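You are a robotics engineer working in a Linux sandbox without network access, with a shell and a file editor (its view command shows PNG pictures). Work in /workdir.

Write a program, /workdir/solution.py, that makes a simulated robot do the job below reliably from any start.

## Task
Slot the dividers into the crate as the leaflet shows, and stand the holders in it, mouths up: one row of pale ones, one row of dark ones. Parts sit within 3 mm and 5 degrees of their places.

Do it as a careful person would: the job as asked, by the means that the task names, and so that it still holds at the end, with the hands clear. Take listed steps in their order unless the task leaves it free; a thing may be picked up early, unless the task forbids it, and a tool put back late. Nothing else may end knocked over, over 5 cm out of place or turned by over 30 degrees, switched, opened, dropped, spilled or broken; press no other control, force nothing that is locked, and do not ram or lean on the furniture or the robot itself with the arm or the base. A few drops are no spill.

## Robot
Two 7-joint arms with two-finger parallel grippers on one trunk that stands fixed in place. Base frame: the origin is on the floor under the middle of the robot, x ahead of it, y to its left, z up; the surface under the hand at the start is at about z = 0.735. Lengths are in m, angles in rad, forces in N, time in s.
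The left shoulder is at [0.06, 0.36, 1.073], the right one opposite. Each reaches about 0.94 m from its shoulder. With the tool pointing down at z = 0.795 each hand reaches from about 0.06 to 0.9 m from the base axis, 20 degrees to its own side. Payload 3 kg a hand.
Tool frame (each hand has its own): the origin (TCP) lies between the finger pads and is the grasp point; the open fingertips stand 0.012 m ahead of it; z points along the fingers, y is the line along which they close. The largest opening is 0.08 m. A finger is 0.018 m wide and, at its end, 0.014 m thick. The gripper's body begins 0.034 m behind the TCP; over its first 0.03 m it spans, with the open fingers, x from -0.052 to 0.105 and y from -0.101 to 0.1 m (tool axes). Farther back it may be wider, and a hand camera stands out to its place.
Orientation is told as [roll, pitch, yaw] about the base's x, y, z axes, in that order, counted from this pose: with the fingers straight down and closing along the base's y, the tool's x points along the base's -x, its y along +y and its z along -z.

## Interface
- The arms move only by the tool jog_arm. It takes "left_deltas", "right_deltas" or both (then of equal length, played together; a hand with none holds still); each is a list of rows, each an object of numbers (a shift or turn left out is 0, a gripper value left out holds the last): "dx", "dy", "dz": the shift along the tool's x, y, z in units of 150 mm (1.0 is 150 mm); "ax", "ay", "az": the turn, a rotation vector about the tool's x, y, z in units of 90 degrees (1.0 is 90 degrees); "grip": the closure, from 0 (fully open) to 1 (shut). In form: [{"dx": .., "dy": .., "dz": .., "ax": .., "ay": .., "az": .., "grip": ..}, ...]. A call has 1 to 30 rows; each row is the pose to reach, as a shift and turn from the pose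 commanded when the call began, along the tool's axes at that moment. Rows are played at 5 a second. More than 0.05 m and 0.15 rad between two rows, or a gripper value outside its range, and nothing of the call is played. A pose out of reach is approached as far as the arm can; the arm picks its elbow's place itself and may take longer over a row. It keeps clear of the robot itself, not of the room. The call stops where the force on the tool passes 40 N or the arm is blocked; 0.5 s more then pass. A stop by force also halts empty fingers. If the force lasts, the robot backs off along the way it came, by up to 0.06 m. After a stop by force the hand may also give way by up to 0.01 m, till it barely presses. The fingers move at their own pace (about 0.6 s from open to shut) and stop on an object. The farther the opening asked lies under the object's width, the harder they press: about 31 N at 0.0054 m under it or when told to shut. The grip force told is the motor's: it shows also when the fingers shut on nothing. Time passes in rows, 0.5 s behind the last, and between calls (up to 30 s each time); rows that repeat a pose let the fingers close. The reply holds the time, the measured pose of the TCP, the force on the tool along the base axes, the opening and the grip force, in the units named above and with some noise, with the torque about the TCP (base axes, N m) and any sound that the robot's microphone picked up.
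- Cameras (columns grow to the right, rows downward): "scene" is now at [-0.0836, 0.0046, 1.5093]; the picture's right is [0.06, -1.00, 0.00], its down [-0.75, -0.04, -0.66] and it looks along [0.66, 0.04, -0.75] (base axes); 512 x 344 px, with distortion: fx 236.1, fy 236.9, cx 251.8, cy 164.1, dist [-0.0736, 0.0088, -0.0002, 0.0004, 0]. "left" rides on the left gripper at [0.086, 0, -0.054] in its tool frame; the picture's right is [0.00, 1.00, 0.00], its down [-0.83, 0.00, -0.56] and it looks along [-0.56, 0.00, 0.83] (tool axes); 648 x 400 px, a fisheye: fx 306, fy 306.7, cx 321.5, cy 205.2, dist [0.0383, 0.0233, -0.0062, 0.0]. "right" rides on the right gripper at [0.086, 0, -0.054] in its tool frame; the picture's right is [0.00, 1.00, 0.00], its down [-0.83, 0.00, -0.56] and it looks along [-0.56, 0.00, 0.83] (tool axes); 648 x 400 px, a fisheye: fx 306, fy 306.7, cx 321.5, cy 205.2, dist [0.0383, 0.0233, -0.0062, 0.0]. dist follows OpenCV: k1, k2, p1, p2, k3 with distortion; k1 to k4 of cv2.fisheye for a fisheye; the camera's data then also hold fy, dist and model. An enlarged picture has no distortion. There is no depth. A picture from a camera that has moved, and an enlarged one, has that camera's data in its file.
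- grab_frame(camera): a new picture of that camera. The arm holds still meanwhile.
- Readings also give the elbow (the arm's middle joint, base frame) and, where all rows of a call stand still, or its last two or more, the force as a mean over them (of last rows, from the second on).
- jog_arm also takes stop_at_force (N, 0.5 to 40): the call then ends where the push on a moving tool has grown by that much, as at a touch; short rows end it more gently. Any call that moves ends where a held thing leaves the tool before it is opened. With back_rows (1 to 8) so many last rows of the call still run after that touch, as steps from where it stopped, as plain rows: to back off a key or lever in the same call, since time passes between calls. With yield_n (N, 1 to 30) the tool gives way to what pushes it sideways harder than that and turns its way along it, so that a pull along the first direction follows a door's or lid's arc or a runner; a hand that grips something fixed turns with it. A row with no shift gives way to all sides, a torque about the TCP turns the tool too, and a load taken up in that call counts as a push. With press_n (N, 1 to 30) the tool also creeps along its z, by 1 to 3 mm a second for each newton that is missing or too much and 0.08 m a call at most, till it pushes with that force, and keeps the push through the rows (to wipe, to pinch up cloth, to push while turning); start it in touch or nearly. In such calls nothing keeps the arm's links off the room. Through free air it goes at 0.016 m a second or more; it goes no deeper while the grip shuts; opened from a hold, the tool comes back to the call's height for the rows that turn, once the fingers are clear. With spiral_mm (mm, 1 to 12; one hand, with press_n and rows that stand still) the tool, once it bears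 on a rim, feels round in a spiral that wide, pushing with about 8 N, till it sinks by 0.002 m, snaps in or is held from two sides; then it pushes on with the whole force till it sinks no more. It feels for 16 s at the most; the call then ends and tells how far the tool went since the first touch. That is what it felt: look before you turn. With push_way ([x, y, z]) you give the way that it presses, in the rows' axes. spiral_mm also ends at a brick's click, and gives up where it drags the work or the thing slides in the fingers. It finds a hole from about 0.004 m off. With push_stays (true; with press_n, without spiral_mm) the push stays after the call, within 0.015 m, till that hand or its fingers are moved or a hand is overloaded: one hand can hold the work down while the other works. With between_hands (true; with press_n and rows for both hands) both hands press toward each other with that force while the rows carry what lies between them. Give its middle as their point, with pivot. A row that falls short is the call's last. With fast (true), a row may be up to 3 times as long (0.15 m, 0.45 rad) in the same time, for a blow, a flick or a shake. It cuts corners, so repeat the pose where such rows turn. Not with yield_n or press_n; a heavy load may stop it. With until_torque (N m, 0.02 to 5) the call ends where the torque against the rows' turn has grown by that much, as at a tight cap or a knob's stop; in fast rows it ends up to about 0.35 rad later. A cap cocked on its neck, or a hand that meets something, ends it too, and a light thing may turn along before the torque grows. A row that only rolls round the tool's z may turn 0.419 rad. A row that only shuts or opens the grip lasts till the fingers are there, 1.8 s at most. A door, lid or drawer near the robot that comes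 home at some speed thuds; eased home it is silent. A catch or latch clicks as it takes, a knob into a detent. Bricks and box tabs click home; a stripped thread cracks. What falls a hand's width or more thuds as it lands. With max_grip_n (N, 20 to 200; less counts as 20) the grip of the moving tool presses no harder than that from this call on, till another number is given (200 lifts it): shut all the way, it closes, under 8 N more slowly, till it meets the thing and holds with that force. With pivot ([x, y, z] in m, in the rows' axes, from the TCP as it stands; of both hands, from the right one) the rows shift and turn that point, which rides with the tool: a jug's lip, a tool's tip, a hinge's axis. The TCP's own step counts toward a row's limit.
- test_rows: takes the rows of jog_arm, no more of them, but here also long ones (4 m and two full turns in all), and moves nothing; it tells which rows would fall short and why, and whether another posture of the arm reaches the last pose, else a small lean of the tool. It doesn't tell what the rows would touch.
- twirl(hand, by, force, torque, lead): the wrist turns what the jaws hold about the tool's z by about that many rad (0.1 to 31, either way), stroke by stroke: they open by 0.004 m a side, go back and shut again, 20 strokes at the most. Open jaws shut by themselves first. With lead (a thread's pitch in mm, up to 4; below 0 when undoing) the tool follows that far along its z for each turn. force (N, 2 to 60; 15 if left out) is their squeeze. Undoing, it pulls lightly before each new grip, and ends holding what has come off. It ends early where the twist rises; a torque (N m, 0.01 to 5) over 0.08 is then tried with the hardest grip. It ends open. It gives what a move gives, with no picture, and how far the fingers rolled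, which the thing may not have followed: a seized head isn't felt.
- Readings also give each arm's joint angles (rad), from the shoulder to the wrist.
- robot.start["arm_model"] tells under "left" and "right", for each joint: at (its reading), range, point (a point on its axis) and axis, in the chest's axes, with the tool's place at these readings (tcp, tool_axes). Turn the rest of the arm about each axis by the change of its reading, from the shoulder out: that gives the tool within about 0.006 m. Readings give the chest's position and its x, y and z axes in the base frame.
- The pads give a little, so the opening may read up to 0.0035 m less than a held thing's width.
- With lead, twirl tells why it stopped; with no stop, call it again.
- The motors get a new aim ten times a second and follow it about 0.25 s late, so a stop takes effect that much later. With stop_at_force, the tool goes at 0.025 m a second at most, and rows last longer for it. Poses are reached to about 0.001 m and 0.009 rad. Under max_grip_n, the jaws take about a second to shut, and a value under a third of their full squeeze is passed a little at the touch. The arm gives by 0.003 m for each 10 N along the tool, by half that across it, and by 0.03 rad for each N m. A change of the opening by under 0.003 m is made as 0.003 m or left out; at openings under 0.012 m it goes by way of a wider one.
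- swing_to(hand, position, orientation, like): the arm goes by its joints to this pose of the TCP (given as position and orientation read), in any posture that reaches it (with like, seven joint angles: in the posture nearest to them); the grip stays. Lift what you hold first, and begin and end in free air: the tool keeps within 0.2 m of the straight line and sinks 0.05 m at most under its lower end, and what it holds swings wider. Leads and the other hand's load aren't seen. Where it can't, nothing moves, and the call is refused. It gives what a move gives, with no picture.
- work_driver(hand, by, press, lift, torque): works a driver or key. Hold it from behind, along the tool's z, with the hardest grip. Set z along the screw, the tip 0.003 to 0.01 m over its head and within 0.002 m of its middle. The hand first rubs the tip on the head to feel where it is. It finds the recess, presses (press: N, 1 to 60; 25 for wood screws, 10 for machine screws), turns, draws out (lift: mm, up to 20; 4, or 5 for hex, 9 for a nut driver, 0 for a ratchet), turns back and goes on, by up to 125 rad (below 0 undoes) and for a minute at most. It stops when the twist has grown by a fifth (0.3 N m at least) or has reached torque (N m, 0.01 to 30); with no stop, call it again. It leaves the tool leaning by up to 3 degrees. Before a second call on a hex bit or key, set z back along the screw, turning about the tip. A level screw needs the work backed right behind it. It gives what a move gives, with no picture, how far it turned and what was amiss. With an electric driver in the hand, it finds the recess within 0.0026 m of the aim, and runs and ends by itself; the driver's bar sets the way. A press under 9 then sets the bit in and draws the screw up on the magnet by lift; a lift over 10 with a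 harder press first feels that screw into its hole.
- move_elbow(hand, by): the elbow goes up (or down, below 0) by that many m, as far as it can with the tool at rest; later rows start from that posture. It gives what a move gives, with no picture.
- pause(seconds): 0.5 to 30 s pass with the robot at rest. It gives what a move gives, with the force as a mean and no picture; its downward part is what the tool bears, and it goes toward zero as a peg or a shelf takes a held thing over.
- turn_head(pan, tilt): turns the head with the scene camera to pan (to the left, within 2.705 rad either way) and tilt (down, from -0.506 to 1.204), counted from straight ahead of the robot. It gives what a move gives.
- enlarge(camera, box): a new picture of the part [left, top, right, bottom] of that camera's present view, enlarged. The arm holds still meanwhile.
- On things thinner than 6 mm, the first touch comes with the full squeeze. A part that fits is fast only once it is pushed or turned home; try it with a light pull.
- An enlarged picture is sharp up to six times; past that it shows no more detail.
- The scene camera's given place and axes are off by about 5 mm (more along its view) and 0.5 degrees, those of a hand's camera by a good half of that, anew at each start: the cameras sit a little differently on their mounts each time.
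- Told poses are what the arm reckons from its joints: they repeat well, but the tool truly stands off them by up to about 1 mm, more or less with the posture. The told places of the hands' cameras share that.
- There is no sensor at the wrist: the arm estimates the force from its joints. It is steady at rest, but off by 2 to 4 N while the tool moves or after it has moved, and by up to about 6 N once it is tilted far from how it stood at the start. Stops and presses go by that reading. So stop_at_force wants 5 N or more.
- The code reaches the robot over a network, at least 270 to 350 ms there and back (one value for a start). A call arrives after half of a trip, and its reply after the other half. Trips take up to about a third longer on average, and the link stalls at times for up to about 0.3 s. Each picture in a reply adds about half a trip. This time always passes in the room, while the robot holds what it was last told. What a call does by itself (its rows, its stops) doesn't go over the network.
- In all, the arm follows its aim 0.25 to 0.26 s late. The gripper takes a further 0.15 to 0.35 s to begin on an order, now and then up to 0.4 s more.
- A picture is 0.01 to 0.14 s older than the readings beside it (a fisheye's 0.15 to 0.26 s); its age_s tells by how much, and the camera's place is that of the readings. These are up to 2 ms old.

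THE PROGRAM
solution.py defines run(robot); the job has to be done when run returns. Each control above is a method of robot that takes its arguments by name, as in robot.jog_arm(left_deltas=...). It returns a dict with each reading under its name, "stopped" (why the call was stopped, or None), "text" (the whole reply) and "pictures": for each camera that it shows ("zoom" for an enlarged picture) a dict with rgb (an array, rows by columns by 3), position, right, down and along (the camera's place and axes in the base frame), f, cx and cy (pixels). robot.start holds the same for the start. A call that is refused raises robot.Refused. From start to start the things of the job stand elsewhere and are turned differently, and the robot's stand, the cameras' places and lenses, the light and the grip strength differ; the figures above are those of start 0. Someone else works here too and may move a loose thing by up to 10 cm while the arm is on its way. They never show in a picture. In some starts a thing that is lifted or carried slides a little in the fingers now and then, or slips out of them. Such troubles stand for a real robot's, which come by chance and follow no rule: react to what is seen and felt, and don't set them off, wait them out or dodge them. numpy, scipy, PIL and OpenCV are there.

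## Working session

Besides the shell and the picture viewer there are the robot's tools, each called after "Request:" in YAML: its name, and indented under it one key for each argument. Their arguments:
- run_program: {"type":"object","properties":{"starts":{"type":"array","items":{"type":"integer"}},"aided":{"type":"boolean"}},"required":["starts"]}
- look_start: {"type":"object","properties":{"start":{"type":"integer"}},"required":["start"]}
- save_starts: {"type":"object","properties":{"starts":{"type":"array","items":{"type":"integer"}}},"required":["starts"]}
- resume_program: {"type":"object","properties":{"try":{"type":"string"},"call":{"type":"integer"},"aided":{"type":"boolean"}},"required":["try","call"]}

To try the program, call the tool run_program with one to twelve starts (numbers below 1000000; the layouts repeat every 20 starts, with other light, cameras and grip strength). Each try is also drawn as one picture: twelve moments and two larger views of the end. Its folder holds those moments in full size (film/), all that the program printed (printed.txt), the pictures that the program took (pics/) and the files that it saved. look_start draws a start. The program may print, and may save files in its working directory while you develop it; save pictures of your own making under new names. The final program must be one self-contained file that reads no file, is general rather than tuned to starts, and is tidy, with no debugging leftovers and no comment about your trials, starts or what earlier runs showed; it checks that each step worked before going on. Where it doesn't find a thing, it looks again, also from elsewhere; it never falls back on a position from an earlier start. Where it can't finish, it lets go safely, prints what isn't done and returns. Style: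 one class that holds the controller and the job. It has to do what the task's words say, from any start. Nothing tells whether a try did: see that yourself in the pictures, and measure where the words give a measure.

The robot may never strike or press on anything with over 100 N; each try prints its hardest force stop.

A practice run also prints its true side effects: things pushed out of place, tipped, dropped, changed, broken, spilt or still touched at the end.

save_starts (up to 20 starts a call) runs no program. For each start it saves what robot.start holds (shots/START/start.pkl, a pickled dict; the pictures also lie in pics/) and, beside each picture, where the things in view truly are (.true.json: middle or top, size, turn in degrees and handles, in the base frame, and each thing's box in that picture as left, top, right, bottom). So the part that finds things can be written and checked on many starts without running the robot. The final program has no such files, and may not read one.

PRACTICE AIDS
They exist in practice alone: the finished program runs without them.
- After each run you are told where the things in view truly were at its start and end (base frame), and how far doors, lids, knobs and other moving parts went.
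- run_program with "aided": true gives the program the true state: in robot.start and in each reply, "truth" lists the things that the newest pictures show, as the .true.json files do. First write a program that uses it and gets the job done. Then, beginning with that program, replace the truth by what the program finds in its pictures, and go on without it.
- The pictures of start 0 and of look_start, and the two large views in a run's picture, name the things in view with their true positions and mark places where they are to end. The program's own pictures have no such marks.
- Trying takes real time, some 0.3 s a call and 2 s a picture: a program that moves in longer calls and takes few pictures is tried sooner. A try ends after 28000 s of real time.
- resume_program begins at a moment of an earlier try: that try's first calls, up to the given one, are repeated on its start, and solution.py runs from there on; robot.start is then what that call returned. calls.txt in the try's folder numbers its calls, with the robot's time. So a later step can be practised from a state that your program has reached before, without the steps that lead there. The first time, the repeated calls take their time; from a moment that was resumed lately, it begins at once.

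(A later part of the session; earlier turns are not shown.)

```bash
cd /workdir && cat src/a_geom.py
```

```text
"""Slots the dividers into the crate and stands the holders in it.

Things are found by matching their outlines in the pictures, and measured by fitting wire
models to the pictures' edges. Poses are 4 x 4 matrices in the base frame; lengths are in m.
"""
from contextlib import suppress
from functools import lru_cache, partial
from itertools import product
from types import SimpleNamespace as Record

import cv2
import numpy as np
from scipy.spatial.transform import Rotation

TABLE = 0.735
CRATE_X, CRATE_Y, CRATE_H = 0.161, 0.085, 0.070      # half length, half width, height
CRATE_WALL, CRATE_FLOOR = 0.012, 0.008
PITCH, SLOT = 0.076, 0.007                           # spacing of the cells, width of a groove
LONG, SHORT, BOARD_T, BOARD_H = 0.305, 0.153, 0.006, 0.058
RACK_FLOOR = 0.008
MOUTH, FOOT, HOLDER_H = 0.0347, 0.0289, 0.1175       # a holder's half widths and its height
HOLDER_WALL, RIM_SAG = 0.005, 0.0056
TAPER = (MOUTH - FOOT) / HOLDER_H
LEAFLET_X, LEAFLET_Y, LEAFLET_H = 0.21, 0.096, 0.265
MAX_OPENING, FINGERTIP = 0.08, 0.012
GRAZE = 0.004                                        # floors are taken as so much lower: fingertips may touch them
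TOOL_DOWN = np.diag([-1.0, 1.0, -1.0])
UP = np.array([0.0, 0.0, 1.0])
NO_SOLIDS = np.zeros((0, 8, 3))


# ---------------------------------------------------------------------------------- geometry

def frame(position=(0, 0, 0), axes=np.eye(3)):
    pose = np.eye(4)
    pose[:3, :3], pose[:3, 3] = axes, position
    return pose


def turn(vector):
    return cv2.Rodrigues(np.array(vector, float))[0]


def upright(x, y, z, yaw=0.0):
    return frame((x, y, z), turn((0, 0, yaw)))


def turned(x, y, z):
    return frame(axes=turn((x, y, z)))


def twist(values):
    """The pose of three shifts and a rotation vector."""
    return frame(values[:3], turn(values[3:]))


def untwist(pose):
    return np.r_[pose[:3, 3], Rotation.from_matrix(pose[:3, :3]).as_rotvec()]


def inverse(pose):
    return frame(-pose[:3, :3].T @ pose[:3, 3], pose[:3, :3].T)


def carry(pose, points):
    return np.asarray(points, float) @ pose[:3, :3].T + pose[:3, 3]


def heading(pose):
    return np.arctan2(pose[1, 0], pose[0, 0])


def lean(pose):
    return np.arccos(np.clip(pose[2, 2], -1, 1))


def wrap(angle, period=2 * np.pi):
    return (angle + period / 2) % period - period / 2


def block(x, y, z, x_top=None, y_top=None):
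    """The eight corners of a box, or of a prism whose top differs from its bottom."""
    levels = ((x, y, z[0]), (x_top or x, y_top or y, z[1]))
    return np.array([(xs[i], ys[j], level) for xs, ys, level in levels
                     for i in (0, 1) for j in (0, 1)], float)


def faces(solids):
    """Outward normals and offsets of the six faces of each eight-cornered solid."""
    quads = solids[:, [[0, 1, 3, 2], [4, 5, 7, 6], [0, 1, 5, 4],
                       [2, 3, 7, 6], [0, 2, 6, 4], [1, 3, 7, 5]]]
    normals = np.cross(quads[:, :, 2] - quads[:, :, 0], quads[:, :, 3] - quads[:, :, 1])
    normals /= np.linalg.norm(normals, axis=-1, keepdims=True)
    middles = quads.mean(2)
    outward = ((middles - solids.mean(1)[:, None]) * normals).sum(-1)
    normals *= np.sign(outward)[..., None]
    return normals, (normals * middles).sum(-1)


def hidden(points, eye, solids, slack=0.0004):
    """Which points have a solid between them and the eye."""
    result = np.zeros(len(points), bool)
    if not len(solids) or not len(points):
        return result
    rays = eye - points
    for normals, offsets in zip(*faces(solids)):
        room = (offsets - slack)[:, None] - normals @ points.T
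        rate = normals @ rays.T
        reach = room / np.where(np.abs(rate) < 1e-9, 1e-9, rate)
        enter = np.where(rate <= -1e-9, reach, 0).max(0)
        leave = np.where(rate > -1e-9, reach, 1).min(0)
        result |= np.maximum(enter, 0) < np.minimum(leave, 1)
    return result


def distances(points, solids):
    """For each point a lower bound of how far it stays outside the solids, 0.2 at the most."""
    near = ((solids.min(1) < points.max(0) + 0.1) & (solids.max(1) > points.min(0) - 0.1)).all(1)
    result = np.full(len(points), 0.2)
    for normals, offsets in zip(*faces(solids[near])):
        result = np.minimum(result, (normals @ points.T - offsets[:, None]).max(0))
    return result


def skin(solids, step):
    """Points all over the faces of the solids."""
    points = []
    for corners in solids:
        counts = [int(np.linalg.norm(corners[k] - corners[0]) / step) + 2 for k in (4, 2, 1)]
        grid = np.stack(np.meshgrid(*[np.linspace(0, 1, n) for n in counts]), -1).reshape(-1, 3)
        grid = grid[((grid == 0) | (grid == 1)).any(1)]
        bits = np.array([(k >> 2 & 1, k >> 1 & 1, k & 1) for k in range(8)])
        points.append(np.where(bits, grid[:, None], 1 - grid[:, None]).prod(-1) @ corners)
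    return np.vstack(points)


# ------------------------------------------------------------------------------- wire models

def wire_model(lines, solids, hull, step):
    """Samples polylines, given as (corners, is part of the top outline), every `step`."""
    points, ways, spans, top = [], [], [], []
    for corners, is_top in lines:
        corners = np.array(corners, float)
        for a, b in zip(corners[:-1], corners[1:]):
            length = np.linalg.norm(b - a)
            count = max(1, round(length / step))
            points += [a + (b - a) * (k + 0.5) / count for k in range(count)]
            ways += [(b - a) / length] * count
            spans += [length / count] * count
            top += [is_top] * count
    solids, hull = (np.reshape(boxes, (-1, 8, 3)) for boxes in (solids, hull))
    return Record(points=np.array(points), ways=np.array(ways), spans=np.array(spans),
                  top=np.array(top), solids=solids, hull=hull)


def turned_copies(lines, solids, count):
    """The lines and solids, repeated evenly round the z axis."""
    turns = [upright(0, 0, 0, 2 * np.pi * k / count) for k in range(count)]
    return ([(carry(t, corners), top) for t in turns for corners, top in lines],
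            [carry(t, solid) for t in turns for solid in solids])


def crate_model():
    """Origin under the middle, x along the length."""
    x, y, h, floor = CRATE_X, CRATE_Y, CRATE_H, CRATE_FLOOR
    xi, yi, gap = x - CRATE_WALL, y - CRATE_WALL, SLOT / 2 + 0.002
    lines = [([(-x, y, h), (x, y, h), (x, -y, h)], True),
             ([(-x, y, 0), (x, y, 0), (x, -y, 0)], False)]
    lines += [([(x, s * y, 0), (x, s * y, h)], False) for s in (-1, 1)]
    stops = [-xi - gap, -PITCH, 0, PITCH, xi + gap]
    for z in (floor, h):
        lines += [([(a + gap, yi, z), (b - gap, yi, z)], z == h) for a, b in zip(stops, stops[1:])]
        lines += [([(xi, s * gap, z), (xi, s * yi, z)], z == h) for s in (-1, 1)]
    for side in (-SLOT / 2, SLOT / 2):
        lines += [([(g + side, yi, floor + 0.004), (g + side, yi, h - 0.004)], False)
                  for g in stops[1:-1]]
        lines.append(([(xi, side, floor + 0.004), (xi, side, h - 0.004)], False))
    solids = [block((-x, x), (yi, y), (0, h)), block((xi, x), (-y, y), (0, h)),
              block((0, x), (-y, y), (0, floor)),
              block((x, x + 0.014), (-0.048, 0.048), (h - 0.024, h - 0.008))]
    lines, solids = turned_copies(lines, solids, 2)
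    return wire_model(lines, solids, solids, 0.004)


def divider_model(length, slots, slots_up):
    """Origin under the middle, x along the length."""
    x, y, h, gap, bevel = length / 2, BOARD_T / 2, BOARD_H, 0.0033, 0.002
    cut, whole, inner = (h, 0, h - bevel) if slots_up else (0, h, bevel)
    stops = [-x - gap, *slots, x + gap]
    teeth = [(a + gap, b - gap) for a, b in zip(stops, stops[1:])]
    sides = [g + s * gap for g in slots for s in (-1, 1)]
    lines = [([(x, s * y, bevel), (x, s * y, h)], False) for s in (-1, 1)]
    lines.append(([(-x, y, whole), (x, y, whole)], not slots_up))
    lines += [([(a + bevel, y, cut), (b - bevel, y, cut)], slots_up) for a, b in teeth]
    lines += [([(side, y, h / 2), (side, y, inner)], False) for side in sides]
    crossings = [(x, h), (x, bevel)] + [(side, z) for side in sides[1::2] for z in (inner, h / 2)]
    lines += [([(at, t, z) for t in np.linspace(-0.0022, 0.0022, 5)], z == h) for at, z in crossings]
    lines, _ = turned_copies(lines, [], 2)
    solids = [block((-x, x), (-y, y), sorted((whole, h / 2)))]
    solids += [block(tooth, (-y, y), sorted((h / 2 + 0.01 * (whole - cut), inner))) for tooth in teeth]
    solids += [block((a + bevel, b - bevel), (-y, y), (0, h)) for a, b in teeth]
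    return wire_model(lines, solids, [block((-x, x), (-y, y), (0, h))], 0.003)


def half_width(z):
    """Half the outer width of a holder at this height over its foot."""
    return FOOT + TAPER * z


def holder_model():
    """Origin under the middle of the foot, a wall facing along each of x and y."""
    h, low, flat = HOLDER_H, HOLDER_H - RIM_SAG, 0.013
    lines = [([(FOOT, FOOT, 0), (MOUTH, MOUTH, h)], False),
             ([(-FOOT, FOOT, 0), (-0.015, FOOT, 0)], False),
             ([(0.015, FOOT, 0), (FOOT, FOOT, 0)], False),
             ([(-0.012, half_width(0.008), 0.008), (0.012, half_width(0.008), 0.008)], False)]
    for inset in (0, HOLDER_WALL):
        a, b = MOUTH - inset, half_width(low) - inset
        lines.append(([(-a, a, h), (-flat, b, low), (flat, b, low), (a, a, h)], True))
    w = half_width(low)
    solids = [block((-FOOT, FOOT), (FOOT - HOLDER_WALL, FOOT), (0, low),
                    (-w, w), (w - HOLDER_WALL, w))]
    for s in (-1, 1):
        solids.append(block((s * flat, s * w), (w - HOLDER_WALL, w), (low, h),
                            (s * (MOUTH - 0.003), s * MOUTH), (MOUTH - HOLDER_WALL, MOUTH)))
    lines, solids = turned_copies(lines, solids, 4)
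    solids.append(block((-FOOT, FOOT), (-FOOT, FOOT), (0.008, 0.014)))
    hull = [block((-FOOT, FOOT), (-FOOT, FOOT), (0, h), (-MOUTH, MOUTH), (-MOUTH, MOUTH))]
    return wire_model(lines, solids, hull, 0.003)


def leaflet_model():
    """A tent card: origin under its middle, x along the ridge, the printed side toward -y."""
    x, y, h, ridge = LEAFLET_X, LEAFLET_Y, LEAFLET_H, 0.04
    lines = [([(-x, ridge, h), (x, ridge, h)], True), ([(-x, -y, 0), (x, -y, 0)], True)]
    lines += [([(s * x, -y, 0), (s * x, ridge, h)], False) for s in (-1, 1)]
    solids = [block((-x, x), (-y, y), (0, h), (-x, x), (ridge - 0.001, ridge + 0.001))]
    return wire_model(lines, solids, solids, 0.008)


def rack_model(post):
    """A divider's share of its rack, in the divider's frame; `post` is where the posts stand."""
    base = block((-post - 0.022, post + 0.022), (-0.0235, 0.0235), (-RACK_FLOOR, -GRAZE))
    posts = [block((x - 0.012, x + 0.012), (y - 0.0053, y + 0.0053), (0, 0.018))
             for x in (-post, post) for y in (-0.0092, 0.0092)]
    lines = [(corners[[4, 5, 7, 6, 4]], True) for corners in posts]
    lines += [(base[[0, 1, 3, 2, 0]] + z * UP, False) for z in (0, RACK_FLOOR)]
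    return wire_model(lines, [base, *posts], [base, *posts], 0.003)


def pad_model(side):
    """The outline of a finger's dark pad as the hand's camera sees it; origin on its face."""
    x, inner, outer, tip, root = 0.0096, side * 0.0035, side * 0.0087, 0.0082, -0.0058
    corners = [(x, inner, tip), (x, outer, tip), (x, outer, root), (-x, outer, root), (-x, inner, root)]
    return wire_model([(corners, False)], [], [], 0.002)


def hand_solids(opening):
    """Fingers, body, camera and wrist in the tool frame."""
    solids = [block((-0.032, 0.032), (-0.103, 0.103), (-0.110, -0.035)),
              block((-0.053, -0.030), (-0.020, 0.020), (-0.080, -0.036)),
              block((0.068, 0.106), (-0.018, 0.018), (-0.080, -0.036)),
              block((-0.060, 0.075), (-0.100, 0.100), (-0.260, -0.105))]
    for s in (-1, 1):
        pad = (s * opening / 2, s * (opening / 2 + 0.014))
        root = (s * (opening / 2 + 0.008), s * (opening / 2 + 0.027))
        solids += [block((-0.0095, 0.0095), pad, (-0.010, FINGERTIP)),
                   block((-0.011, 0.011), root, (-0.035, -0.010), None, pad)]
    return np.array(solids)


@lru_cache(None)
def hand_skin(opening):
    solids = hand_solids(opening)
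    return np.vstack([skin(solids[:4], 0.015), skin(solids[4:], 0.006)])


def beam(a, b, radius):
    """A square bar from a to b, long enough to cover round ends."""
    way = (b - a) / np.linalg.norm(b - a)
    side = np.cross(way, np.eye(3)[np.abs(way).argmin()])
    side /= np.linalg.norm(side)
    reach = (-radius, np.linalg.norm(b - a) + radius)
    return carry(frame(a, np.c_[side, np.cross(way, side), way]),
                 block((-radius, radius), (-radius, radius), reach))


def middle(model):
    return model.hull.reshape(-1, 3).mean(0)


def joined(model, part, pose):
    """The model with a part fixed to it."""
    return Record(points=np.vstack([model.points, carry(pose, part.points)]),
                  ways=np.vstack([model.ways, part.ways @ pose[:3, :3].T]),
                  spans=np.r_[model.spans, part.spans], top=np.r_[model.top, part.top],
                  solids=np.vstack([model.solids, carry(pose, part.solids)]),
                  hull=np.vstack([model.hull, carry(pose, part.hull)]))


MODELS = {"crate": crate_model(), "leaflet": leaflet_model(),
          "long": divider_model(LONG, (-PITCH, 0, PITCH), True), "long rack": rack_model(0.110),
          "short": divider_model(SHORT, (0,), False), "short rack": rack_model(0.045),
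          "pale": holder_model(), "dark": holder_model()}
PADS = {side: pad_model(side) for side in (-1, 1)}
TABLE_TOP = block((0.1, 1.3), (-1, 1), (TABLE - 0.2, TABLE - GRAZE))
```

```bash
cd /workdir && cat src/b_vision.py
```

```text
# ------------------------------------------------------------------------------------ vision

def told_pose(picture):
    axes = np.c_[picture["right"], picture["down"], picture["along"]]
    return frame(picture["position"], Rotation.from_matrix(axes).as_matrix())


def make_view(camera, picture, error):
    """A picture ready for measuring. `error` holds the camera's mounting error as a twist."""
    image = cv2.GaussianBlur(picture["rgb"].astype(np.float32), (0, 0), 0.8)
    image *= 100 / max(np.median(image), 20)
    lit = np.ones(image.shape[:2], np.uint8)
    if picture.get("model") == "fisheye":
        rows, columns = np.indices(lit.shape)
        lit[np.hypot(columns - picture["cx"], rows - picture["cy"]) > 1.1 * picture["f"]] = 0
    lit[:3], lit[-3:], lit[:, :3], lit[:, -3:] = 0, 0, 0, 0
    return Record(camera=camera, lens=picture, told=told_pose(picture), error=error, image=image, lit=lit,
                  du=cv2.Scharr(image, -1, 1, 0) / 32, dv=cv2.Scharr(image, -1, 0, 1) / 32,
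                  hands=NO_SOLIDS, tool=None, opening=None)


def eye_pose(view):
    return view.told @ twist(view.error)


def project(view, points):
    """The pixels at which points of the base frame show."""
    lens = view.lens
    x, y, z = np.moveaxis(carry(inverse(eye_pose(view)), points), -1, 0)
    if lens.get("model") == "fisheye":
        radius = np.hypot(x, y) + 1e-12
        angle = np.minimum(np.arctan2(radius, z), 1.5)
        scale = angle * np.polyval([*lens["dist"][::-1], 1], angle ** 2) / radius
        u, v = x * scale, y * scale
    else:
        z = np.maximum(z, 1e-3)
        u, v = np.clip(x / z, -9, 9), np.clip(y / z, -9, 9)
        if lens.get("model") == "radial":
            k1, k2, p1, p2, k3 = lens["dist"]
            r2 = u * u + v * v
            gain = 1 + r2 * (k1 + r2 * (k2 + r2 * k3))
            u, v = (u * gain + 2 * p1 * u * v + p2 * (r2 + 2 * u * u),
                    v * gain + 2 * p2 * u * v + p1 * (r2 + 2 * v * v))
    return np.stack([u * lens["f"] + lens["cx"], v * lens.get("fy", lens["f"]) + lens["cy"]], -1)


def sample(image, pixels, method=cv2.INTER_LINEAR):
    flat = pixels.astype(np.float32).reshape(-1, 2)
    grid = np.pad(flat, ((0, 256 - len(flat) % 256), (0, 0))).reshape(-1, 256, 2)
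    values = cv2.remap(image, grid, None, method).reshape(-1, *image.shape[2:])
    return values[:len(flat)].reshape(pixels.shape[:-1] + image.shape[2:])


def in_sight(view, points, solids):
    """Which of the points lie in the picture with neither a solid nor a hand before them."""
    eye = eye_pose(view)[:3, 3]
    seen = sample(view.lit, project(view, points), cv2.INTER_NEAREST) > 0
    seen[seen] = ~hidden(points[seen], eye, view.hands, -0.002)
    seen[seen] = ~hidden(points[seen], eye, solids)
    return seen


def hulls(things):
    return np.vstack([NO_SOLIDS, *(carry(thing.pose, thing.model.hull) for thing in things)])


def match_edges(view, model, pose, others, reach):
    """Pairs the model's visible points with picture edges at most `reach` pixels across."""
    points = carry(pose, model.points)
    index = np.flatnonzero(in_sight(view, points, np.vstack([carry(pose, model.solids), others])))
    if not len(index):
        return None
    points = points[index]
    pixels = project(view, points)
    along = project(view, points + 0.001 * model.ways[index] @ pose[:3, :3].T) - pixels
    length = np.linalg.norm(along, axis=1) + 1e-9
    along /= length[:, None]
    across = along[:, ::-1] * (1, -1)
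    steps = np.arange(-reach - 0.5, reach + 0.75, 0.5)
    grid = pixels[:, None] + steps[:, None] * across[:, None]
    du, dv = (sum(sample(d, grid + k * along[:, None]) for k in (-1, 0, 1)) / 3
              for d in (view.du, view.dv))
    normal, tangent = (np.linalg.norm(du * w[:, :1, None] + dv * w[:, 1:, None], axis=-1)
                       for w in (across, along))
    before, here, after = normal[:, :-2], normal[:, 1:-1], normal[:, 2:]
    clean = np.maximum(here - 1.5 * tangent[:, 1:-1], 0) * ((here >= before) & (here > after))
    strength = clean ** 2 / (clean ** 2 + 3.0 ** 2)
    best = (strength * clean ** 0.25 * np.exp(-(steps[1:-1] / reach) ** 2)).argmax(1)
    pick = np.arange(len(best)), best
    bend = np.minimum(before[pick] + after[pick] - 2 * here[pick], -1e-6)
    offset = steps[1:-1][best] + np.clip(0.25 * (before[pick] - after[pick]) / bend, -0.5, 0.5)
    scale = view.lens["f"] / np.linalg.norm(points - view.told[:3, 3], axis=1)
    return Record(index=index, across=across, target=(pixels * across).sum(1) + offset,
                  offset=offset, strength=strength[pick], scale=scale,
                  share=np.minimum(1, 1000 * length * np.minimum(1 / scale, model.spans[index] / 2)))


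def fit_edges(scenes, spread, reaches=(6, 4, 3, 2, 2), start=None):
    """Adjusts values so that models lie on the pictures' edges.

    `scenes(values)` lists (view, model, pose, hiding solids); `spread` tells how far from zero
    each value is expected to lie. Returns the values and their remaining standard errors.
    """
    spread = np.array(spread, float)
    values = np.zeros(len(spread)) if start is None else np.array(start, float)
    hessian = np.diag(spread ** -2)
    for reach in reaches:
        matches = [match_edges(*scene, reach) for scene in scenes(values)]
        found = [m for m in matches if m]
        if not found:
            break

        def misses(trial):
            return np.concatenate([
                (project(view, carry(pose, model.points[m.index])) * m.across).sum(1) - m.target
                for (view, model, pose, _), m in zip(scenes(trial), matches) if m])

        miss = misses(values)
        slopes = np.stack([(misses(values + 1e-5 * axis) - miss) / 1e-5
                           for axis in np.eye(len(values))], 1)
        noise = np.concatenate([np.hypot(0.6, 0.0004 * m.scale) for m in found])
        trust = np.concatenate([m.strength * m.share for m in found]) / noise ** 2 / 4
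        change = np.zeros(len(values))
        for width in (reach / 2, reach / 3, reach / 4, reach / 4):
            weight = trust / (1 + ((miss + slopes @ change) / np.maximum(width, noise)) ** 2) ** 2
            hessian = slopes.T @ (weight[:, None] * slopes) + np.diag(spread ** -2)
            change = -np.linalg.solve(hessian, slopes.T @ (weight * miss) + values / spread ** 2)
        values = values + change
    return values, np.sqrt(np.diag(np.linalg.inv(hessian)))


def agreement(scenes):
    """The share of the visible model edges that the pictures show, and how many are visible."""
    hits = total = 0.0
    for scene in scenes:
        m = match_edges(*scene, 2.5)
        if m:
            tolerance = np.hypot(1.0, 0.0005 * m.scale)
            hits += (m.share * m.strength * np.exp(-(m.offset / tolerance) ** 2 / 2)).sum()
            total += m.share.sum()
    return hits / (total + 5), total


def fit_pose(views, model, pose, others, spread, reaches=(6, 4, 3, 2, 2), pivot=np.eye(4)):
    """Refines a pose; `spread` gives the leeway of its twist about `pivot`, in the pivot's axes.

    Where the first picture is a hand's, those of other cameras may be off against it a little.
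    """
    free = np.flatnonzero(spread)
    back = inverse(pivot)
    first = views[0].camera
    guests = sorted({view.camera for view in views} - {first}) if first != "scene" else []

    def moved(values):
        full = np.zeros(6)
        full[free] = values[:len(free)]
        return pose @ pivot @ twist(full) @ back

    def scenes(values):
        shifts = dict(zip(guests, values[len(free):].reshape(-1, 3)))
        return [(view, model, frame(shifts.get(view.camera, 0)) @ moved(values), others)
                for view in views]

    values, errors = fit_edges(scenes, [*np.array(spread)[free], *[0.0008] * 3 * len(guests)], reaches)
    score, count = agreement(scenes(values))
    return Record(pose=moved(values), score=score, count=count, errors=errors[:len(free)])


def evidence(fit):
    """Ranks rival fits: edges that show count for a fit, and those that are missing against it."""
    return (fit.score - 0.3) * np.sqrt(fit.count)


def edge_map(view, blur):
    """The picture's edge directions as blurred doubled-angle unit vectors."""
    slope = view.du + 1j * view.dv
    field = view.lit * (slope ** 2).sum(-1) / ((np.abs(slope) ** 2).sum(-1) + 3.0 ** 2)
    return cv2.GaussianBlur(np.dstack([field.real, field.imag]).astype(np.float32), (0, 0), blur)


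def scan(view, model, poses, chosen, blur):
    """Rough scores of many poses: how well the chosen model points lie along picture edges."""
    field = edge_map(view, blur)
    ends = np.stack([model.points[chosen], model.points[chosen] + 0.001 * model.ways[chosen]])
    scores = []
    for batch in np.array_split(poses, len(poses) // 200 + 1):
        a, b = (project(view, p @ batch[:, :3, :3].transpose(0, 2, 1) + batch[:, None, :3, 3])
                for p in ends)
        way = (b - a) @ (1, 1j)
        scores.append(-(sample(field, a) @ (1, -1j) * way ** 2 / (np.abs(way) ** 2 + 1e-3)).real.mean(1))
    return np.concatenate(scores)


def edge_field(views, xs, ys, z):
    """Edge directions of the pictures laid onto a level plane, as doubled-angle unit vectors."""
    plane = np.stack([*np.meshgrid(xs, ys), np.full((len(ys), len(xs)), z)], -1)
    total, cover = np.zeros(plane.shape[:2], np.complex64), np.zeros(plane.shape[:2], np.float32)
    for view in views:
        pixels = project(view, plane)
        image = cv2.GaussianBlur(sample(view.image, pixels), (0, 0), 0.6)
        lit = cv2.erode(sample(view.lit, pixels, cv2.INTER_NEAREST), np.ones((3, 3)))
        slope = (cv2.Scharr(image, -1, 1, 0) + 1j * cv2.Scharr(image, -1, 0, 1)) / 32
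        total += lit * (slope ** 2).sum(-1) / ((np.abs(slope) ** 2).sum(-1) + 4.0 ** 2)
        cover += lit
    return total / np.maximum(cover, 1)


def search(views, points, ways, region, yaws, count, step=0.0015, apart=0.03):
    """The best places (score, x, y, yaw) for an outline whose points have fixed heights."""
    margin = int(np.linalg.norm(points[:, :2], axis=1).max() / step) + 2
    xs, ys = (np.arange(a - margin * step, b + margin * step, step) for a, b in region)
    levels = np.round((points[:, 2] - points[:, 2].max()) / 0.005)
    fields = {level: edge_field(views, xs, ys, points[levels == level, 2].mean())
              for level in np.unique(levels)}
    shape = len(ys) - 2 * margin, len(xs) - 2 * margin
    best, best_yaw = np.full(shape, -1, np.float32), np.zeros(shape, np.float32)
    for yaw in yaws:
        spot = (points[:, 0] + 1j * points[:, 1]) * np.exp(1j * yaw) / step + margin * (1 + 1j)
        way = -np.exp(2j * (np.arctan2(ways[:, 1], ways[:, 0]) + yaw))
        score = np.zeros(shape, np.float32)
        for level, field in fields.items():
            stencil = np.zeros((2 * margin + 1, 2 * margin + 1), np.complex64)
            on = levels == level
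            np.add.at(stencil, (np.rint(spot[on].imag).astype(int),
                                np.rint(spot[on].real).astype(int)), way[on])
            score += cv2.matchTemplate(*(np.dstack([a.real, a.imag]).astype(np.float32)
                                         for a in (field, stencil)), cv2.TM_CCORR)
        better = score > best
        best[better], best_yaw[better] = score[better], yaw
    places = []
    for _ in range(count):
        row, column = np.unravel_index(best.argmax(), shape)
        places.append((best[row, column] / len(points), xs[column + margin], ys[row + margin],
                       best_yaw[row, column]))
        cv2.circle(best, (int(column), int(row)), int(apart / step), -1, -1)
    return [place for place in places if place[0] > 0]


def unexplained(view, things):
    """The view without the edges of these things and without the leaflet's print."""
    lit = view.lit.copy()
    for thing in things:
        printed = thing.kind == "leaflet"
        points = carry(thing.pose, skin(thing.model.hull, 0.008) if printed else thing.model.points)
        points = points[in_sight(view, points, np.vstack([carry(thing.pose, thing.model.solids),
                                                          hulls(t for t in things if t is not thing)]))]
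        sizes = view.lens["f"] * (0.012 if printed else 0.0025) / np.linalg.norm(points - view.told[:3, 3], axis=1)
        for (u, v), size in zip(np.rint(project(view, points)), np.ceil(sizes)):
            cv2.circle(lit, (int(u), int(v)), int(size), 0, -1)
    return Record(**{**vars(view), "lit": lit})


def edge_volume(views, points, solids):
    """For each point in space a quadratic form: how well the pictures show an edge through it
    that runs in a given direction. A point that doesn't show gets a middling value."""
    forms, cover = np.zeros((len(points), 3, 3), np.float32), np.zeros(len(points), np.float32)
    for view in views:
        index = np.flatnonzero(in_sight(view, points, solids))
        pixels = project(view, points[index])
        ways = np.stack([(project(view, points[index] + 0.001 * axis) - pixels) @ (1, 1j)
                         for axis in np.eye(3)], 1)
        ways /= np.linalg.norm(ways, axis=1, keepdims=True) / np.sqrt(2)
        blur = 0.0025 * view.lens["f"] / np.linalg.norm(points.mean(0) - view.told[:3, 3])
        edges = sample(edge_map(view, blur), pixels) @ (1, -1j)
        forms[index] -= (edges[:, None, None] * ways[:, :, None] * ways[:, None]).real
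        cover[index] += 1
    unseen = np.maximum(len(views) / 2 - cover, 0)[:, None]
    return (forms.reshape(-1, 9) + 0.12 * unseen * np.eye(3).ravel()) / (cover[:, None] + unseen)


def tumbles(model):
    """Orientations that cover all the ways in which a fallen part may lie."""
    size = np.ptp(model.hull[0], axis=0)
    count = int(4 * np.pi * (size.max() / 0.022) ** 2)
    heights = np.linspace(-1, 1, count)
    if size[2] > size[0]:
        base, rolls = np.eye(3), np.arange(0, 90, 15)
    else:
        base, rolls = turn((0, -np.pi / 2, 0)), np.arange(0, 180, 15)
        heights = heights[(heights >= 0) & (heights < 0.14 / size[0])]
    return [turn((0, 0, 2.39996 * k)) @ turn((0, np.arccos(height), 0)) @ turn((0, 0, roll)) @ base
            for k, height in enumerate(heights) for roll in np.radians(rolls)]


def search_space(views, model, centre, things, count, span=0.17, step=0.005):
    """The best rough poses, in any orientation, of a part that rests among things near `centre`."""
    offsets, solids = model.points - middle(model), hulls(things)
    margin = int(np.linalg.norm(offsets, axis=1).max() / step) + 1
    corner = np.array([centre[0] - span, centre[1] - span, TABLE + 0.003])
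    inner = np.array([2 * span / step, 2 * span / step, 0.165 / step], int)
    forms = np.zeros((9, *(inner + 2 * margin)), np.float32)
    room = np.full(inner + 2 * margin, 100, np.int8)           # mm to the nearest thing
    grid = corner[:2] + step * (np.indices(room.shape[:2]).reshape(2, -1).T - margin)
    for k in range(room.shape[2]):
        layer = np.c_[grid, np.full(len(grid), corner[2] + step * (k - margin))]
        depth = np.minimum(distances(layer, solids), layer[:, 2] - TABLE)
        room[:, :, k] = np.clip(1000 * depth, -100, 100).reshape(room.shape[:2])
        if -step < layer[0, 2] - TABLE < 0.22:
            forms[..., k] = edge_volume(views, layer, solids).T.reshape(forms.shape[:3])
    shell = skin(model.hull, 0.016) - middle(model)
    core = np.unique(shell - np.clip(shell, -0.009, 0.009), axis=0)
    depth = 1000 * min(0.009, np.ptp(shell, axis=0).min() / 2)
    spaced = np.diff(np.cumsum(model.spans) // 0.009, prepend=0) > 0
    points, offsets, axis = model.points[spaced], offsets[spaced], np.abs(model.ways[spaced]).argmax(1)

    def windows(points, axes):
        return [tuple(slice(a, a + n) for a, n in zip(cell, inner))
                for cell in np.rint(points @ axes.T / step).astype(int) + margin]

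    found = []
    for axes in tumbles(model):
        eyes = [(view.told[:3, 3] - (*centre[:2], TABLE)) @ axes + middle(model) for view in views[:3]]
        shown = np.mean([~hidden(points, eye, model.solids) for eye in eyes], 0) > 0.5
        volumes = np.tensordot(np.einsum("ik,jk->kij", axes, axes).reshape(3, 9).astype(np.float32), forms, 1)
        score, gap = np.zeros(inner, np.float32), np.full(inner, 100, np.int8)
        for k, window in zip(axis[shown], windows(offsets[shown], axes)):
            score += volumes[k][window]
        for window in windows(core, axes):
            np.minimum(gap, room[window], out=gap)
        score[np.abs(gap - depth) > 9] = -np.inf
        for _ in range(3):
            cell = np.array(np.unravel_index(score.argmax(), inner))
            found.append((score.max() / (shown.sum() + 10), frame(corner + step * cell - axes @ middle(model), axes)))
            score[tuple(slice(max(k - 8, 0), k + 9) for k in cell)] = -np.inf
    poses, boxes = [], np.ones((1, 8, 3))
    for _, pose in sorted(found, key=lambda pair: -pair[0]):
        box = carry(pose, model.hull[0])
        if np.linalg.norm(boxes[:, :, None] - box, axis=-1).min(1).max(1).min() > 0.012:
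            poses.append(pose)
            boxes = np.vstack([boxes, [box]])
        if len(poses) == count:
            break
    return poses


def tone(views, points, solids):
    """The median colour at these points; a picture's median brightness counts as 100."""
    colours = [sample(view.image, project(view, points))[in_sight(view, points, solids)]
               for view in views]
    colours = np.vstack(colours)
    return np.median(colours, 0) if len(colours) else np.zeros(3)
```

```bash
cd /workdir && sed -n 1,420p src/c_job.py
```

```text
# ------------------------------------------------------------------------ controller and job

HANDS = ("left", "right")
SIDE = {"left": 1, "right": -1}
OTHER = {"left": "right", "right": "left"}
HOLDERS = ("pale", "dark")
COUNTS = {"long": 1, "short": 3, "pale": 4, "dark": 4}        # in the leaflet's order
WORK_AREA = ((0.20, 0.95), (-0.70, 0.75))
SAFE_HEIGHT = HOLDER_H + 0.02                                 # over the crate's floor
SAFE_LEVEL = TABLE + CRATE_FLOOR + SAFE_HEIGHT                # what is carried stays over this
FLAT = (0.01, 0.01, 0, 0, 0, 0.1)                             # leeways of a thing's pose
NEARLY_FLAT = (0.01, 0.01, 0.0005, 0.002, 0.002, 0.1)
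FREE = (0.01, 0.01, 0.01, 0.1, 0.1, 0.1)
IN_FINGERS = (0.002, 0.0005, 0.002, 0.015, 0.02, 0.01)
GOOD_FIT, SURE_FIT = 0.5, 0.66
SKEWS = (0, -0.25, 0.25, -0.5, 0.5, -0.75, 0.75)
UNFIT = 20                                                    # a cost that rules a plan out


def from_above(tool):
    return tool[2, 2] < -0.35


def symmetries(kind):
    """The turns that leave a part as it was."""
    count = 4 if kind in HOLDERS else 2
    return [turned(0, 0, 2 * np.pi * k / count) for k in range(count)]


def make_grip(pose, width, spare=0.016, cost=0.0, skew=0.0):
    """A way to hold a part: the tool's pose in the part's frame and the width between the pads.
    The open hand may come in rolled by `skew`; the part then turns to the pads as they shut."""
    return Record(pose=pose, way_in=pose @ turned(skew, 0, 0), width=width, cost=cost, skew=skew,
                  opening=round(min(width + spare + 0.024 * abs(skew), MAX_OPENING), 3), taker=None, dangle=0.0)


def lying(kind):
    """The pose of a part that lies on the floor round the origin, its length along x."""
    if kind in HOLDERS:
        return frame((-HOLDER_H / 2, 0, FOOT), turn((0, np.pi / 2 - TAPER, 0)))
    return frame((0, BOARD_H / 2, BOARD_T / 2), turn((np.pi / 2, 0, 0)))


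@lru_cache(None)
def pinches(kind, skews=(0,)):
    """Grips from above that fit into the crate: on a holder's wall, on a divider's top edge."""
    if kind in HOLDERS:
        z = HOLDER_H - 0.017
        wall = frame((0, HOLDER_WALL / 2 - half_width(z), z), turn((TAPER, 0, 0)))
        return [make_grip(wall @ turned(0, 0, yaw) @ frame(axes=TOOL_DOWN), HOLDER_WALL, 0.017)
                for yaw in (0, np.pi)]
    offsets = (0, -0.04, -0.11, -0.135) if kind == "long" else (-0.02, -0.045, -0.056)
    return [make_grip(frame((x, 0, BOARD_H - 0.009), TOOL_DOWN), BOARD_T, cost=1.5 * k + 8 * abs(skew), skew=skew)
            for (k, x), skew in product(enumerate(offsets), skews)]


@lru_cache(None)
def holder_grips():
    """Grips for moving a holder outside the crate: across it at many angles, or on a wall."""
    grips = []
    for angle, z, depth, yaw in product(np.radians((0, 25, 35, 45, 55, 65, 90, 115, 135)),
                                        (0.03, 0.06, 0.088), (0.028, 0.012), (0, np.pi)):
        back = turn((0, angle, 0))[:, 2]
        spot = z * UP + back * ((MODELS["pale"].hull[0] @ back).max() - z * back[2] - depth)
        if abs(spot[0]) < half_width(spot[2]) - 0.008 and 0.012 < spot[2] < 0.106:
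            axes = turn((0, angle, 0)) @ turn((0, 0, yaw)) @ TOOL_DOWN
            grips.append(make_grip(frame(spot, axes), 2 * half_width(spot[2]), cost=0.028 / depth))
    return grips + pinches("pale")


@lru_cache(None)
def passing_grips(kind):
    """Grips on a fallen divider, across its width or on its bottom edge, each with a pinch by
    which the other hand can take it over. Held off its middle, the divider may swivel and dangle."""
    grips = []
    for k, x in enumerate((0.045, 0.08, 0.11, 0.14) if kind == "long" else (0.06, 0.04, 0.02, 0.07)):
        for side, bite, roll, pitch in product((-1, 1), (0.012, 0.0065, 0.0045, 0.0033),
                                               (0, -0.06, 0.06, -0.2, 0.2, -0.33, 0.33), (0, -0.3)):
            axes = np.c_[(1, 0, 0), (0, 0, side), (0, -side, 0)]
            tip = frame((x, side * (BOARD_T / 2 - bite - abs(roll) * BOARD_H / 2 + 0.008 * abs(pitch)),
                         BOARD_H / 2), axes)
            grips.append(make_grip(tip @ turned(roll, pitch, 0) @ upright(0, 0, -FINGERTIP), BOARD_H, 0.009,
                                   0.4 * k + 0.015 / bite + 8 * abs(roll) + 3 * abs(pitch)))
        grips += [make_grip(frame((x, 0, 0.009)), BOARD_T, cost=0.4 * k + 2 + 8 * abs(skew), skew=skew)
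                  for skew in SKEWS]
    for grip in grips:
        grip.taker = next((pinch for pinch in pinches(kind) if hand_gap(grip, grip.pose, pinch, pinch.pose) > 0.01), None)
        grip.dangle = np.linalg.norm(MODELS[kind].hull[0] - grip.pose[:3, 3], axis=1).max()
    return [grip for grip in grips if grip.taker]


def hand_gap(giver, giver_pose, taker, taker_pose):
    """How near two hands with these grips come to each other, also as they come and go."""
    solids = np.vstack([carry(giver_pose @ upright(0, 0, -back), hand_solids(giver.opening)) for back in (0, 0.07)])
    return distances(carry(taker_pose, hand_skin(taker.opening)), solids).min()


def rescue_grips(kind):
    return holder_grips() if kind in HOLDERS else passing_grips(kind)


class CrateJob:
    """Drives the robot through the job and keeps track of where the things are.

    A part is "loose", "held", "placed" or "lost". A loose part that doesn't stand upright on
    the table or in its rack is astray.
    """

    def __init__(self, robot):
        self.robot = robot
        self.readings = dict(robot.start)
        self.aim = {hand: self.tool(hand) for hand in HANDS}
        self.errors = {camera: np.zeros(6) for camera in (*HANDS, "scene")}
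        self.head = told_pose(robot.start["pictures"]["scene"])
        self.mount = {hand: inverse(self.tool(hand)) @ told_pose(robot.start["pictures"][hand])
                      for hand in HANDS}
        self.held = {hand: None for hand in HANDS}
        self.crate = None
        self.fixtures, self.parts, self.spots = [], [], []
        self.lane = NO_SOLIDS                                 # room that has been cleared for a hand

    # ---- moving

    def tool(self, hand):
        axes = Rotation.from_euler("xyz", self.readings[hand + "_orientation"]).as_matrix()
        return frame(self.readings[hand + "_position"], axes @ TOOL_DOWN)

    def opening(self, hand):
        return round(self.readings[hand + "_opening"], 4)

    def shoulder(self, hand):
        return np.add(self.readings["chest position"], self.robot.start["arm_model"][hand]["point"][0])

    def roll_middle(self, hand):
        return np.mean(self.robot.start["arm_model"][hand]["range"][6])

    def wrist_middle(self, hand, position):
        """The tool's yaw at this position when the last joint is in the middle of its range."""
        x, y, _ = position - self.shoulder(hand)
        return np.arctan2(y, x) + SIDE[hand] * self.roll_middle(hand)

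    def yaw_and_tilt(self, hand, pose):
        """Splits a tool pose into a yaw in the wrist's range and a tilt about a level axis."""
        _, _, z, w = Rotation.from_matrix(pose[:3, :3] @ TOOL_DOWN).as_quat()
        centre = self.wrist_middle(hand, pose[:3, 3])
        yaw = centre + wrap(2 * np.arctan2(z, w) - centre)
        return yaw, Rotation.from_matrix(turn((0, 0, -yaw)) @ pose[:3, :3] @ TOOL_DOWN).as_rotvec()

    def strain(self, hand, pose):
        """How awkward a tool pose is for the arm; over 1 it is taken as out of reach."""
        yaw, tilt = self.yaw_and_tilt(hand, pose)
        twisted = abs(yaw - self.wrist_middle(hand, pose[:3, 3]))
        span = np.linalg.norm((pose[:3, 3] - 0.21 * pose[:3, 2] - self.shoulder(hand)) * (1, 1, 0.9))
        return max((twisted / 2.55) ** 4, (span / 0.785) ** 12, (0.22 / span) ** 4,
                   (np.linalg.norm(tilt) / 1.25) ** 2)

    def line(self, hand, start, goal, step=0.04, turn_step=0.13, ease=True):
        """Tool poses along a straight line, one for each row."""
        (yaw_a, tilt_a), (yaw_b, tilt_b) = (self.yaw_and_tilt(hand, p) for p in (start, goal))
        angle = abs(yaw_b - yaw_a) + np.linalg.norm(tilt_b - tilt_a)
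        rows = max(np.linalg.norm(goal[:3, 3] - start[:3, 3]) / step, angle / turn_step)
        paces = np.ones(int(rows) + 1)
        if ease:
            paces = np.r_[0.33, 0.67, paces[1:], 0.67, 0.33]
        return [frame(start[:3, 3] + s * (goal[:3, 3] - start[:3, 3]),
                      turn((0, 0, yaw_a + s * (yaw_b - yaw_a)))
                      @ turn(tilt_a + s * (tilt_b - tilt_a)) @ TOOL_DOWN)
                for s in np.cumsum(paces) / paces.sum()]

    def row(self, hand, pose, opening=None):
        values = untwist(inverse(self.aim[hand]) @ pose) / np.repeat((0.15, np.pi / 2), 3)
        row = dict(zip(("dx", "dy", "dz", "ax", "ay", "az"), values.tolist()))
        return row if opening is None else dict(row, grip=1 - opening / MAX_OPENING)

    def play(self, hand, poses, opening=None, **options):
        """Plays tool poses as rows. Returns whether the arm got to the last one."""
        while poses:
            angles = [np.linalg.norm(untwist(inverse(self.aim[hand]) @ p)[3:]) for p in poses[:30]]
            count = next((k for k, angle in enumerate(angles) if angle > 2.9), len(angles))
            rows = [self.row(hand, pose, opening) for pose in poses[:count]]
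            goal, poses = poses[count - 1], poses[count:]
            reply = self.robot.jog_arm(**{hand + "_deltas": rows}, **options)
            self.readings.update(reply)
            miss = untwist(inverse(goal) @ self.tool(hand))
            if reply["stopped"] or np.linalg.norm(miss[:3]) > 0.005 or np.linalg.norm(miss[3:]) > 0.04:
                self.aim[hand] = self.tool(hand)
                return False
            self.aim[hand] = goal
        return True

    def move(self, hand, goal, step=0.04, **options):
        return self.play(hand, self.line(hand, self.aim[hand], goal, step), **options)

    def rise(self, hand, by, step=0.03):
        return self.move(hand, upright(0, 0, by) @ self.aim[hand], step)

    def back_off(self, hand, by):
        return self.move(hand, self.aim[hand] @ upright(0, 0, -by), 0.02)

    def set_opening(self, hand, opening):
        self.play(hand, [self.aim[hand]] * 3, opening)

    def squeezing(self, hand):
        return self.readings[hand + "_grip_force"] > 10

    def in_reach(self, hand, stops):
        """Asks the robot whether the hand can go from where it is through these poses."""
        stops = [self.aim[hand], *stops]
        poses = [pose for a, b in zip(stops, stops[1:]) for pose in self.line(hand, a, b, 0.3, 0.8, False)]
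        try:
            reply = self.robot.test_rows(**{hand + "_deltas": [self.row(hand, p) for p in poses[:30]]})
        except self.robot.Refused:
            return False
        return "fall short" not in reply["text"]

    def things(self, without=()):
        """Everything known to stand on the table."""
        return [thing for thing in (self.crate, *self.fixtures, *self.parts)
                if thing and thing.state in ("loose", "placed")
                and not any(thing is other for other in without)]

    def clearance(self, points, poses, without=()):
        """How near points that ride on the tool come to the table and the things on it."""
        obstacles = np.vstack([hulls(self.things(without)), [TABLE_TOP]])
        return distances(np.vstack([carry(pose, points) for pose in poses]), obstacles).min()

    def outline(self, hand):
        """Points all over the hand and its load, in the tool frame."""
        load = self.held[hand]
        points = hand_skin(round(self.opening(hand), 2))
        return np.vstack([points, carry(load.grasp, skin(load.model.hull, 0.012))]) if load else points

    def cross(self, hand, goal, opening=None):
        """Goes up, across and down to a pose in free air, round or over the leaflet."""
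        start, points = self.aim[hand], self.outline(hand)
        hang = max(-(points @ pose[2, :3]).min() for pose in (start, *self.line(hand, start, goal)))
        if self.held[hand]:
            hang = max(hang, self.held[hand].grip.dangle)
        lowest = max(SAFE_LEVEL + hang, min(start[2, 3], goal[2, 3]))
        routes = []
        for level, back in ((lowest, 0), (lowest, 0.08), (lowest, 0.16), (lowest + 0.06, 0),
                            (max(lowest, TABLE + LEAFLET_H + hang + 0.03), 0)):
            stops = [upright(0, 0, max(0, level - p[2, 3])) @ p for p in (start, goal)]
            if back:
                stops[1:1] = [upright(-back if p[0, 3] > 0.4 + back else 0, 0, 0) @ p for p in stops]
            across = [pose for a, b in zip(stops, stops[1:]) for pose in self.line(hand, a, b, 0.03)]
            routes.append((self.clearance(points, across), [start, *stops, goal]))
            if routes[-1][0] > 0.015:
                break
        stops = max(routes, key=lambda route: route[0])[1]
        poses = [pose for a, b in zip(stops, stops[1:]) if not np.allclose(a, b, atol=1e-4)
                 for pose in self.line(hand, a, b)]
        return self.play(hand, poses + [goal], opening)

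    def travel(self, hand, goal, opening=None):
        self.stand_by(OTHER[hand], goal[:3, 3])
        return self.cross(hand, goal, opening)

    def rest(self, hand, pose):
        """Takes an idle hand to a pose high over the table, and its arm to a plain posture."""
        if np.allclose(self.aim[hand], pose, atol=0.02):
            return
        arrived = self.cross(hand, pose)
        wound_up = np.abs(self.readings[hand + "_joint angles"])[[0, 2, 4]].max() > 1.8
        with suppress(self.robot.Refused):
            if (wound_up or not arrived) and self.aim[hand][2, 3] > SAFE_LEVEL + 0.1:
                self.swing(hand, pose)
            if self.readings[hand + "_elbow"][2] < self.shoulder(hand)[2] + 0.29:
                self.readings.update(self.robot.move_elbow(hand=hand, by=0.2))

    def swing(self, hand, pose):
        """Goes to a pose in free air by the joints, into a posture like that of the start."""
        roll = SIDE[hand] * (self.yaw_and_tilt(hand, pose)[0] - self.wrist_middle(hand, pose[:3, 3]))
        like = [*self.robot.start[hand + "_joint angles"][:6], self.roll_middle(hand) + roll]
        angles = Rotation.from_matrix(pose[:3, :3] @ TOOL_DOWN).as_euler("xyz")
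        self.readings.update(self.robot.swing_to(hand=hand, position=pose[:3, 3].tolist(),
                                                 orientation=angles.tolist(), like=np.array(like).tolist()))
        self.aim[hand] = pose if np.allclose(self.tool(hand), pose, atol=0.02) else self.tool(hand)

    def park(self, *hands):
        """Takes hands to the sides, out of the head camera's way."""
        for hand in hands:
            self.rest(hand, upright(0.44, 0.50 * SIDE[hand], 1.12, -0.3 * SIDE[hand]) @ frame(axes=TOOL_DOWN))

    def stand_by(self, hand, spot):
        """Takes a hand to its own side of the crate and of a spot, with its camera on the crate."""
        side, (x, y, _) = SIDE[hand], self.crate.pose[:3, 3] if self.crate else spot
        if side * spot[1] + 0.28 > side * y + 0.43:
            return self.park(hand)
        here = min(x, 0.52), y + side * 0.43
        self.rest(hand, upright(*here, 1.09, np.arctan2(y - here[1], x - here[0]))
                  @ turned(0, -0.35, 0) @ frame(axes=TOOL_DOWN))

    # ---- taking pictures

    def view_of(self, camera, picture):
        view = make_view(camera, picture, self.errors[camera])
        solids = []
        for hand in HANDS:
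            if hand == camera:
                view.tool, view.opening = view.told @ inverse(self.mount[hand]), self.opening(hand)
                gripper = carry(view.tool, hand_solids(view.opening))
                solids += [gripper[0], *gripper[4:]]
            else:
                tool, elbow = self.tool(hand), np.array(self.readings[hand + "_elbow"])
                solids += [*carry(tool, hand_solids(self.opening(hand))),
                           beam(self.shoulder(hand), elbow, 0.065),
                           beam(elbow, carry(tool, (0, 0, -0.21)), 0.06)]
        view.hands = np.array(solids)
        return view

    def look(self, camera):
        return self.view_of(camera, self.robot.grab_frame(camera=camera)["pictures"][camera])

    def zoom(self, camera, point, width):
        """An enlarged picture that shows about this width round a point."""
        lens = self.robot.start["pictures"][camera]
        told = self.head if camera == "scene" else self.tool(camera) @ self.mount[camera]
        rows, columns, _ = lens["rgb"].shape
        size = np.full(2, min(lens["f"] * width / np.linalg.norm(point - told[:3, 3]), rows))
        if camera == "scene":
            size[1] *= rows / columns
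        centre = project(Record(lens=lens, told=told, error=self.errors[camera]), point)
        corner = np.clip(centre - size / 2, 0, (columns, rows) - size)
        box = [int(value) for value in (*corner, *(corner + size))]
        return self.view_of(camera, self.robot.enlarge(camera=camera, box=box)["pictures"]["zoom"])

    def zoom_on(self, thing, camera="scene"):
        return self.zoom(camera, carry(thing.pose, middle(thing.model)), 0.46)

    def look_around(self):
        """Pictures of the whole work area, from the head and from the parked hands."""
        self.park(*HANDS)
        return ([self.zoom("scene", (x, y, TABLE + 0.08), 0.64)
                 for x, y in product((0.4, 0.7), (-0.43, 0.02, 0.47))] + [self.look(hand) for hand in HANDS])

    def study(self, hand, centre, yaws):
        """Pictures of a spot on the table, taken by a hand from several sides."""
        views = []
        for yaw in yaws:
            poses = [upright(centre[0] - back, centre[1], TABLE + 0.27, yaw) @ frame((-0.04, 0, 0), TOOL_DOWN)
                     for back in np.arange(0, 0.3, 0.03)]
            for pose in poses:
                if self.strain(hand, pose) < 1 and self.clearance(self.outline(hand), [pose]) > 0.03:
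                    self.travel(hand, pose, MAX_OPENING)
                    views.append(self.look(hand))
                    break
        return views

    def study_spot(self, centre):
        """Pictures of a spot from the nearer hand and from the head."""
        hand = "left" if centre[1] > 0 else "right"
        yaw = self.wrist_middle(hand, np.array([*centre[:2], TABLE]))
        views = self.study(hand, centre, yaw + SIDE[hand] * np.array([-2.0, 0, 2.0]))
        self.park(*HANDS)
        return views + [self.zoom("scene", (*centre[:2], TABLE + 0.05), 0.64)]

    # ---- finding and measuring things

    @staticmethod
    def new_thing(kind, pose):
        return Record(kind=kind, model=MODELS[kind], pose=pose, state="loose", astray=False,
                      score=0.0, source=pose, place=None, grip=None, grasp=None, failures=[])

    def stands_free(self, thing, pose, share=0.0):
        """Whether a thing at this pose would keep out of the other things, but for this share of it."""
        points = skin(thing.model.hull, 0.006)
        inner = points + np.clip(middle(thing.model) - points, -0.003, 0.003)
        return (distances(carry(pose, inner), self.hiding(thing)) < -0.001).mean() <= share

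    def hiding(self, thing):
        """The solids that may hide a thing: all other things, the held ones included."""
        return hulls(self.things([thing]) + [load for load in self.held.values()
                                             if load and load is not thing])

    def colour_of(self, views, holder):
        ring = np.array([(s * (MOUTH - 0.003), t, HOLDER_H - RIM_SAG + 0.001) for s in (-1, 1)
                         for t in np.linspace(-0.012, 0.012, 7)])
        rim = carry(holder.pose, np.vstack([ring, ring[:, [1, 0, 2]]]))
        return "pale" if tone(views, rim, self.hiding(holder)).mean() > 105 else "dark"

    def standing(self, views, kind, region, yaws=None, count=8, step=0.0015):
        """Fitted guesses at where things of this kind stand upright in a region, the best first."""
        model = MODELS[kind]
        z = TABLE + RACK_FLOOR * (kind in ("long", "short"))
        if yaws is None:
            yaws = np.arange(0, 90, 3) if kind in HOLDERS else np.arange(0, 180, 1.5)
        found = []
        for _, x, y, yaw in search(views, model.points[model.top] + z * UP, model.ways[model.top],
                                   region, np.radians(yaws), count, step):
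            thing = self.new_thing(kind, upright(x, y, z, yaw))
            if self.stands_free(thing, thing.pose):
                fit = fit_pose(views, model, thing.pose, self.hiding(thing), FLAT, (8, 5, 3, 2, 2))
                thing.pose, thing.score = fit.pose, fit.score
                found.append((fit, thing))
        most = max((fit.count for fit, _ in found), default=0)
        if kind in ("long", "short"):                         # the crate's walls look like dividers
            found = [(fit, thing) for fit, thing in found
                     if distances(carry(thing.pose, model.points), hulls([self.crate])).min() > 0.008]
        return [thing for fit, thing in sorted(found, key=lambda pair: -evidence(pair[0]))
                if fit.count > 0.3 * most and self.stands_free(thing, thing.pose)]

    def calibrate(self, views, things, reaches):
        """Finds the cameras' mounting errors from pictures of the same things and of the pads.

        The arms stand a little off their told poses, so each of their pictures has its own shift.
        """
        starts = [thing.pose for thing in things]
        hiding = [self.hiding(thing) for thing in things]
        pads = [(Record(**{**vars(view), "hands": NO_SOLIDS}), PADS[side],
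                 view.tool @ upright(0, side * view.opening / 2, 0), NO_SOLIDS)
                for view in views if view.camera in HANDS for side in PADS]

        def scenes(values):
            errors, moves, shifts = np.split(values.reshape(-1, 3), (6, 6 + len(things)))
            for error, value in zip(self.errors.values(), errors.reshape(3, 6)):
                error[:] = value
            for thing, start, (x, y, yaw) in zip(things, starts, moves):
                thing.pose = start @ upright(x, y, 0, yaw)
            return pads + [(view, thing.model, frame(shift * (view.camera in HANDS)) @ thing.pose, solids)
```

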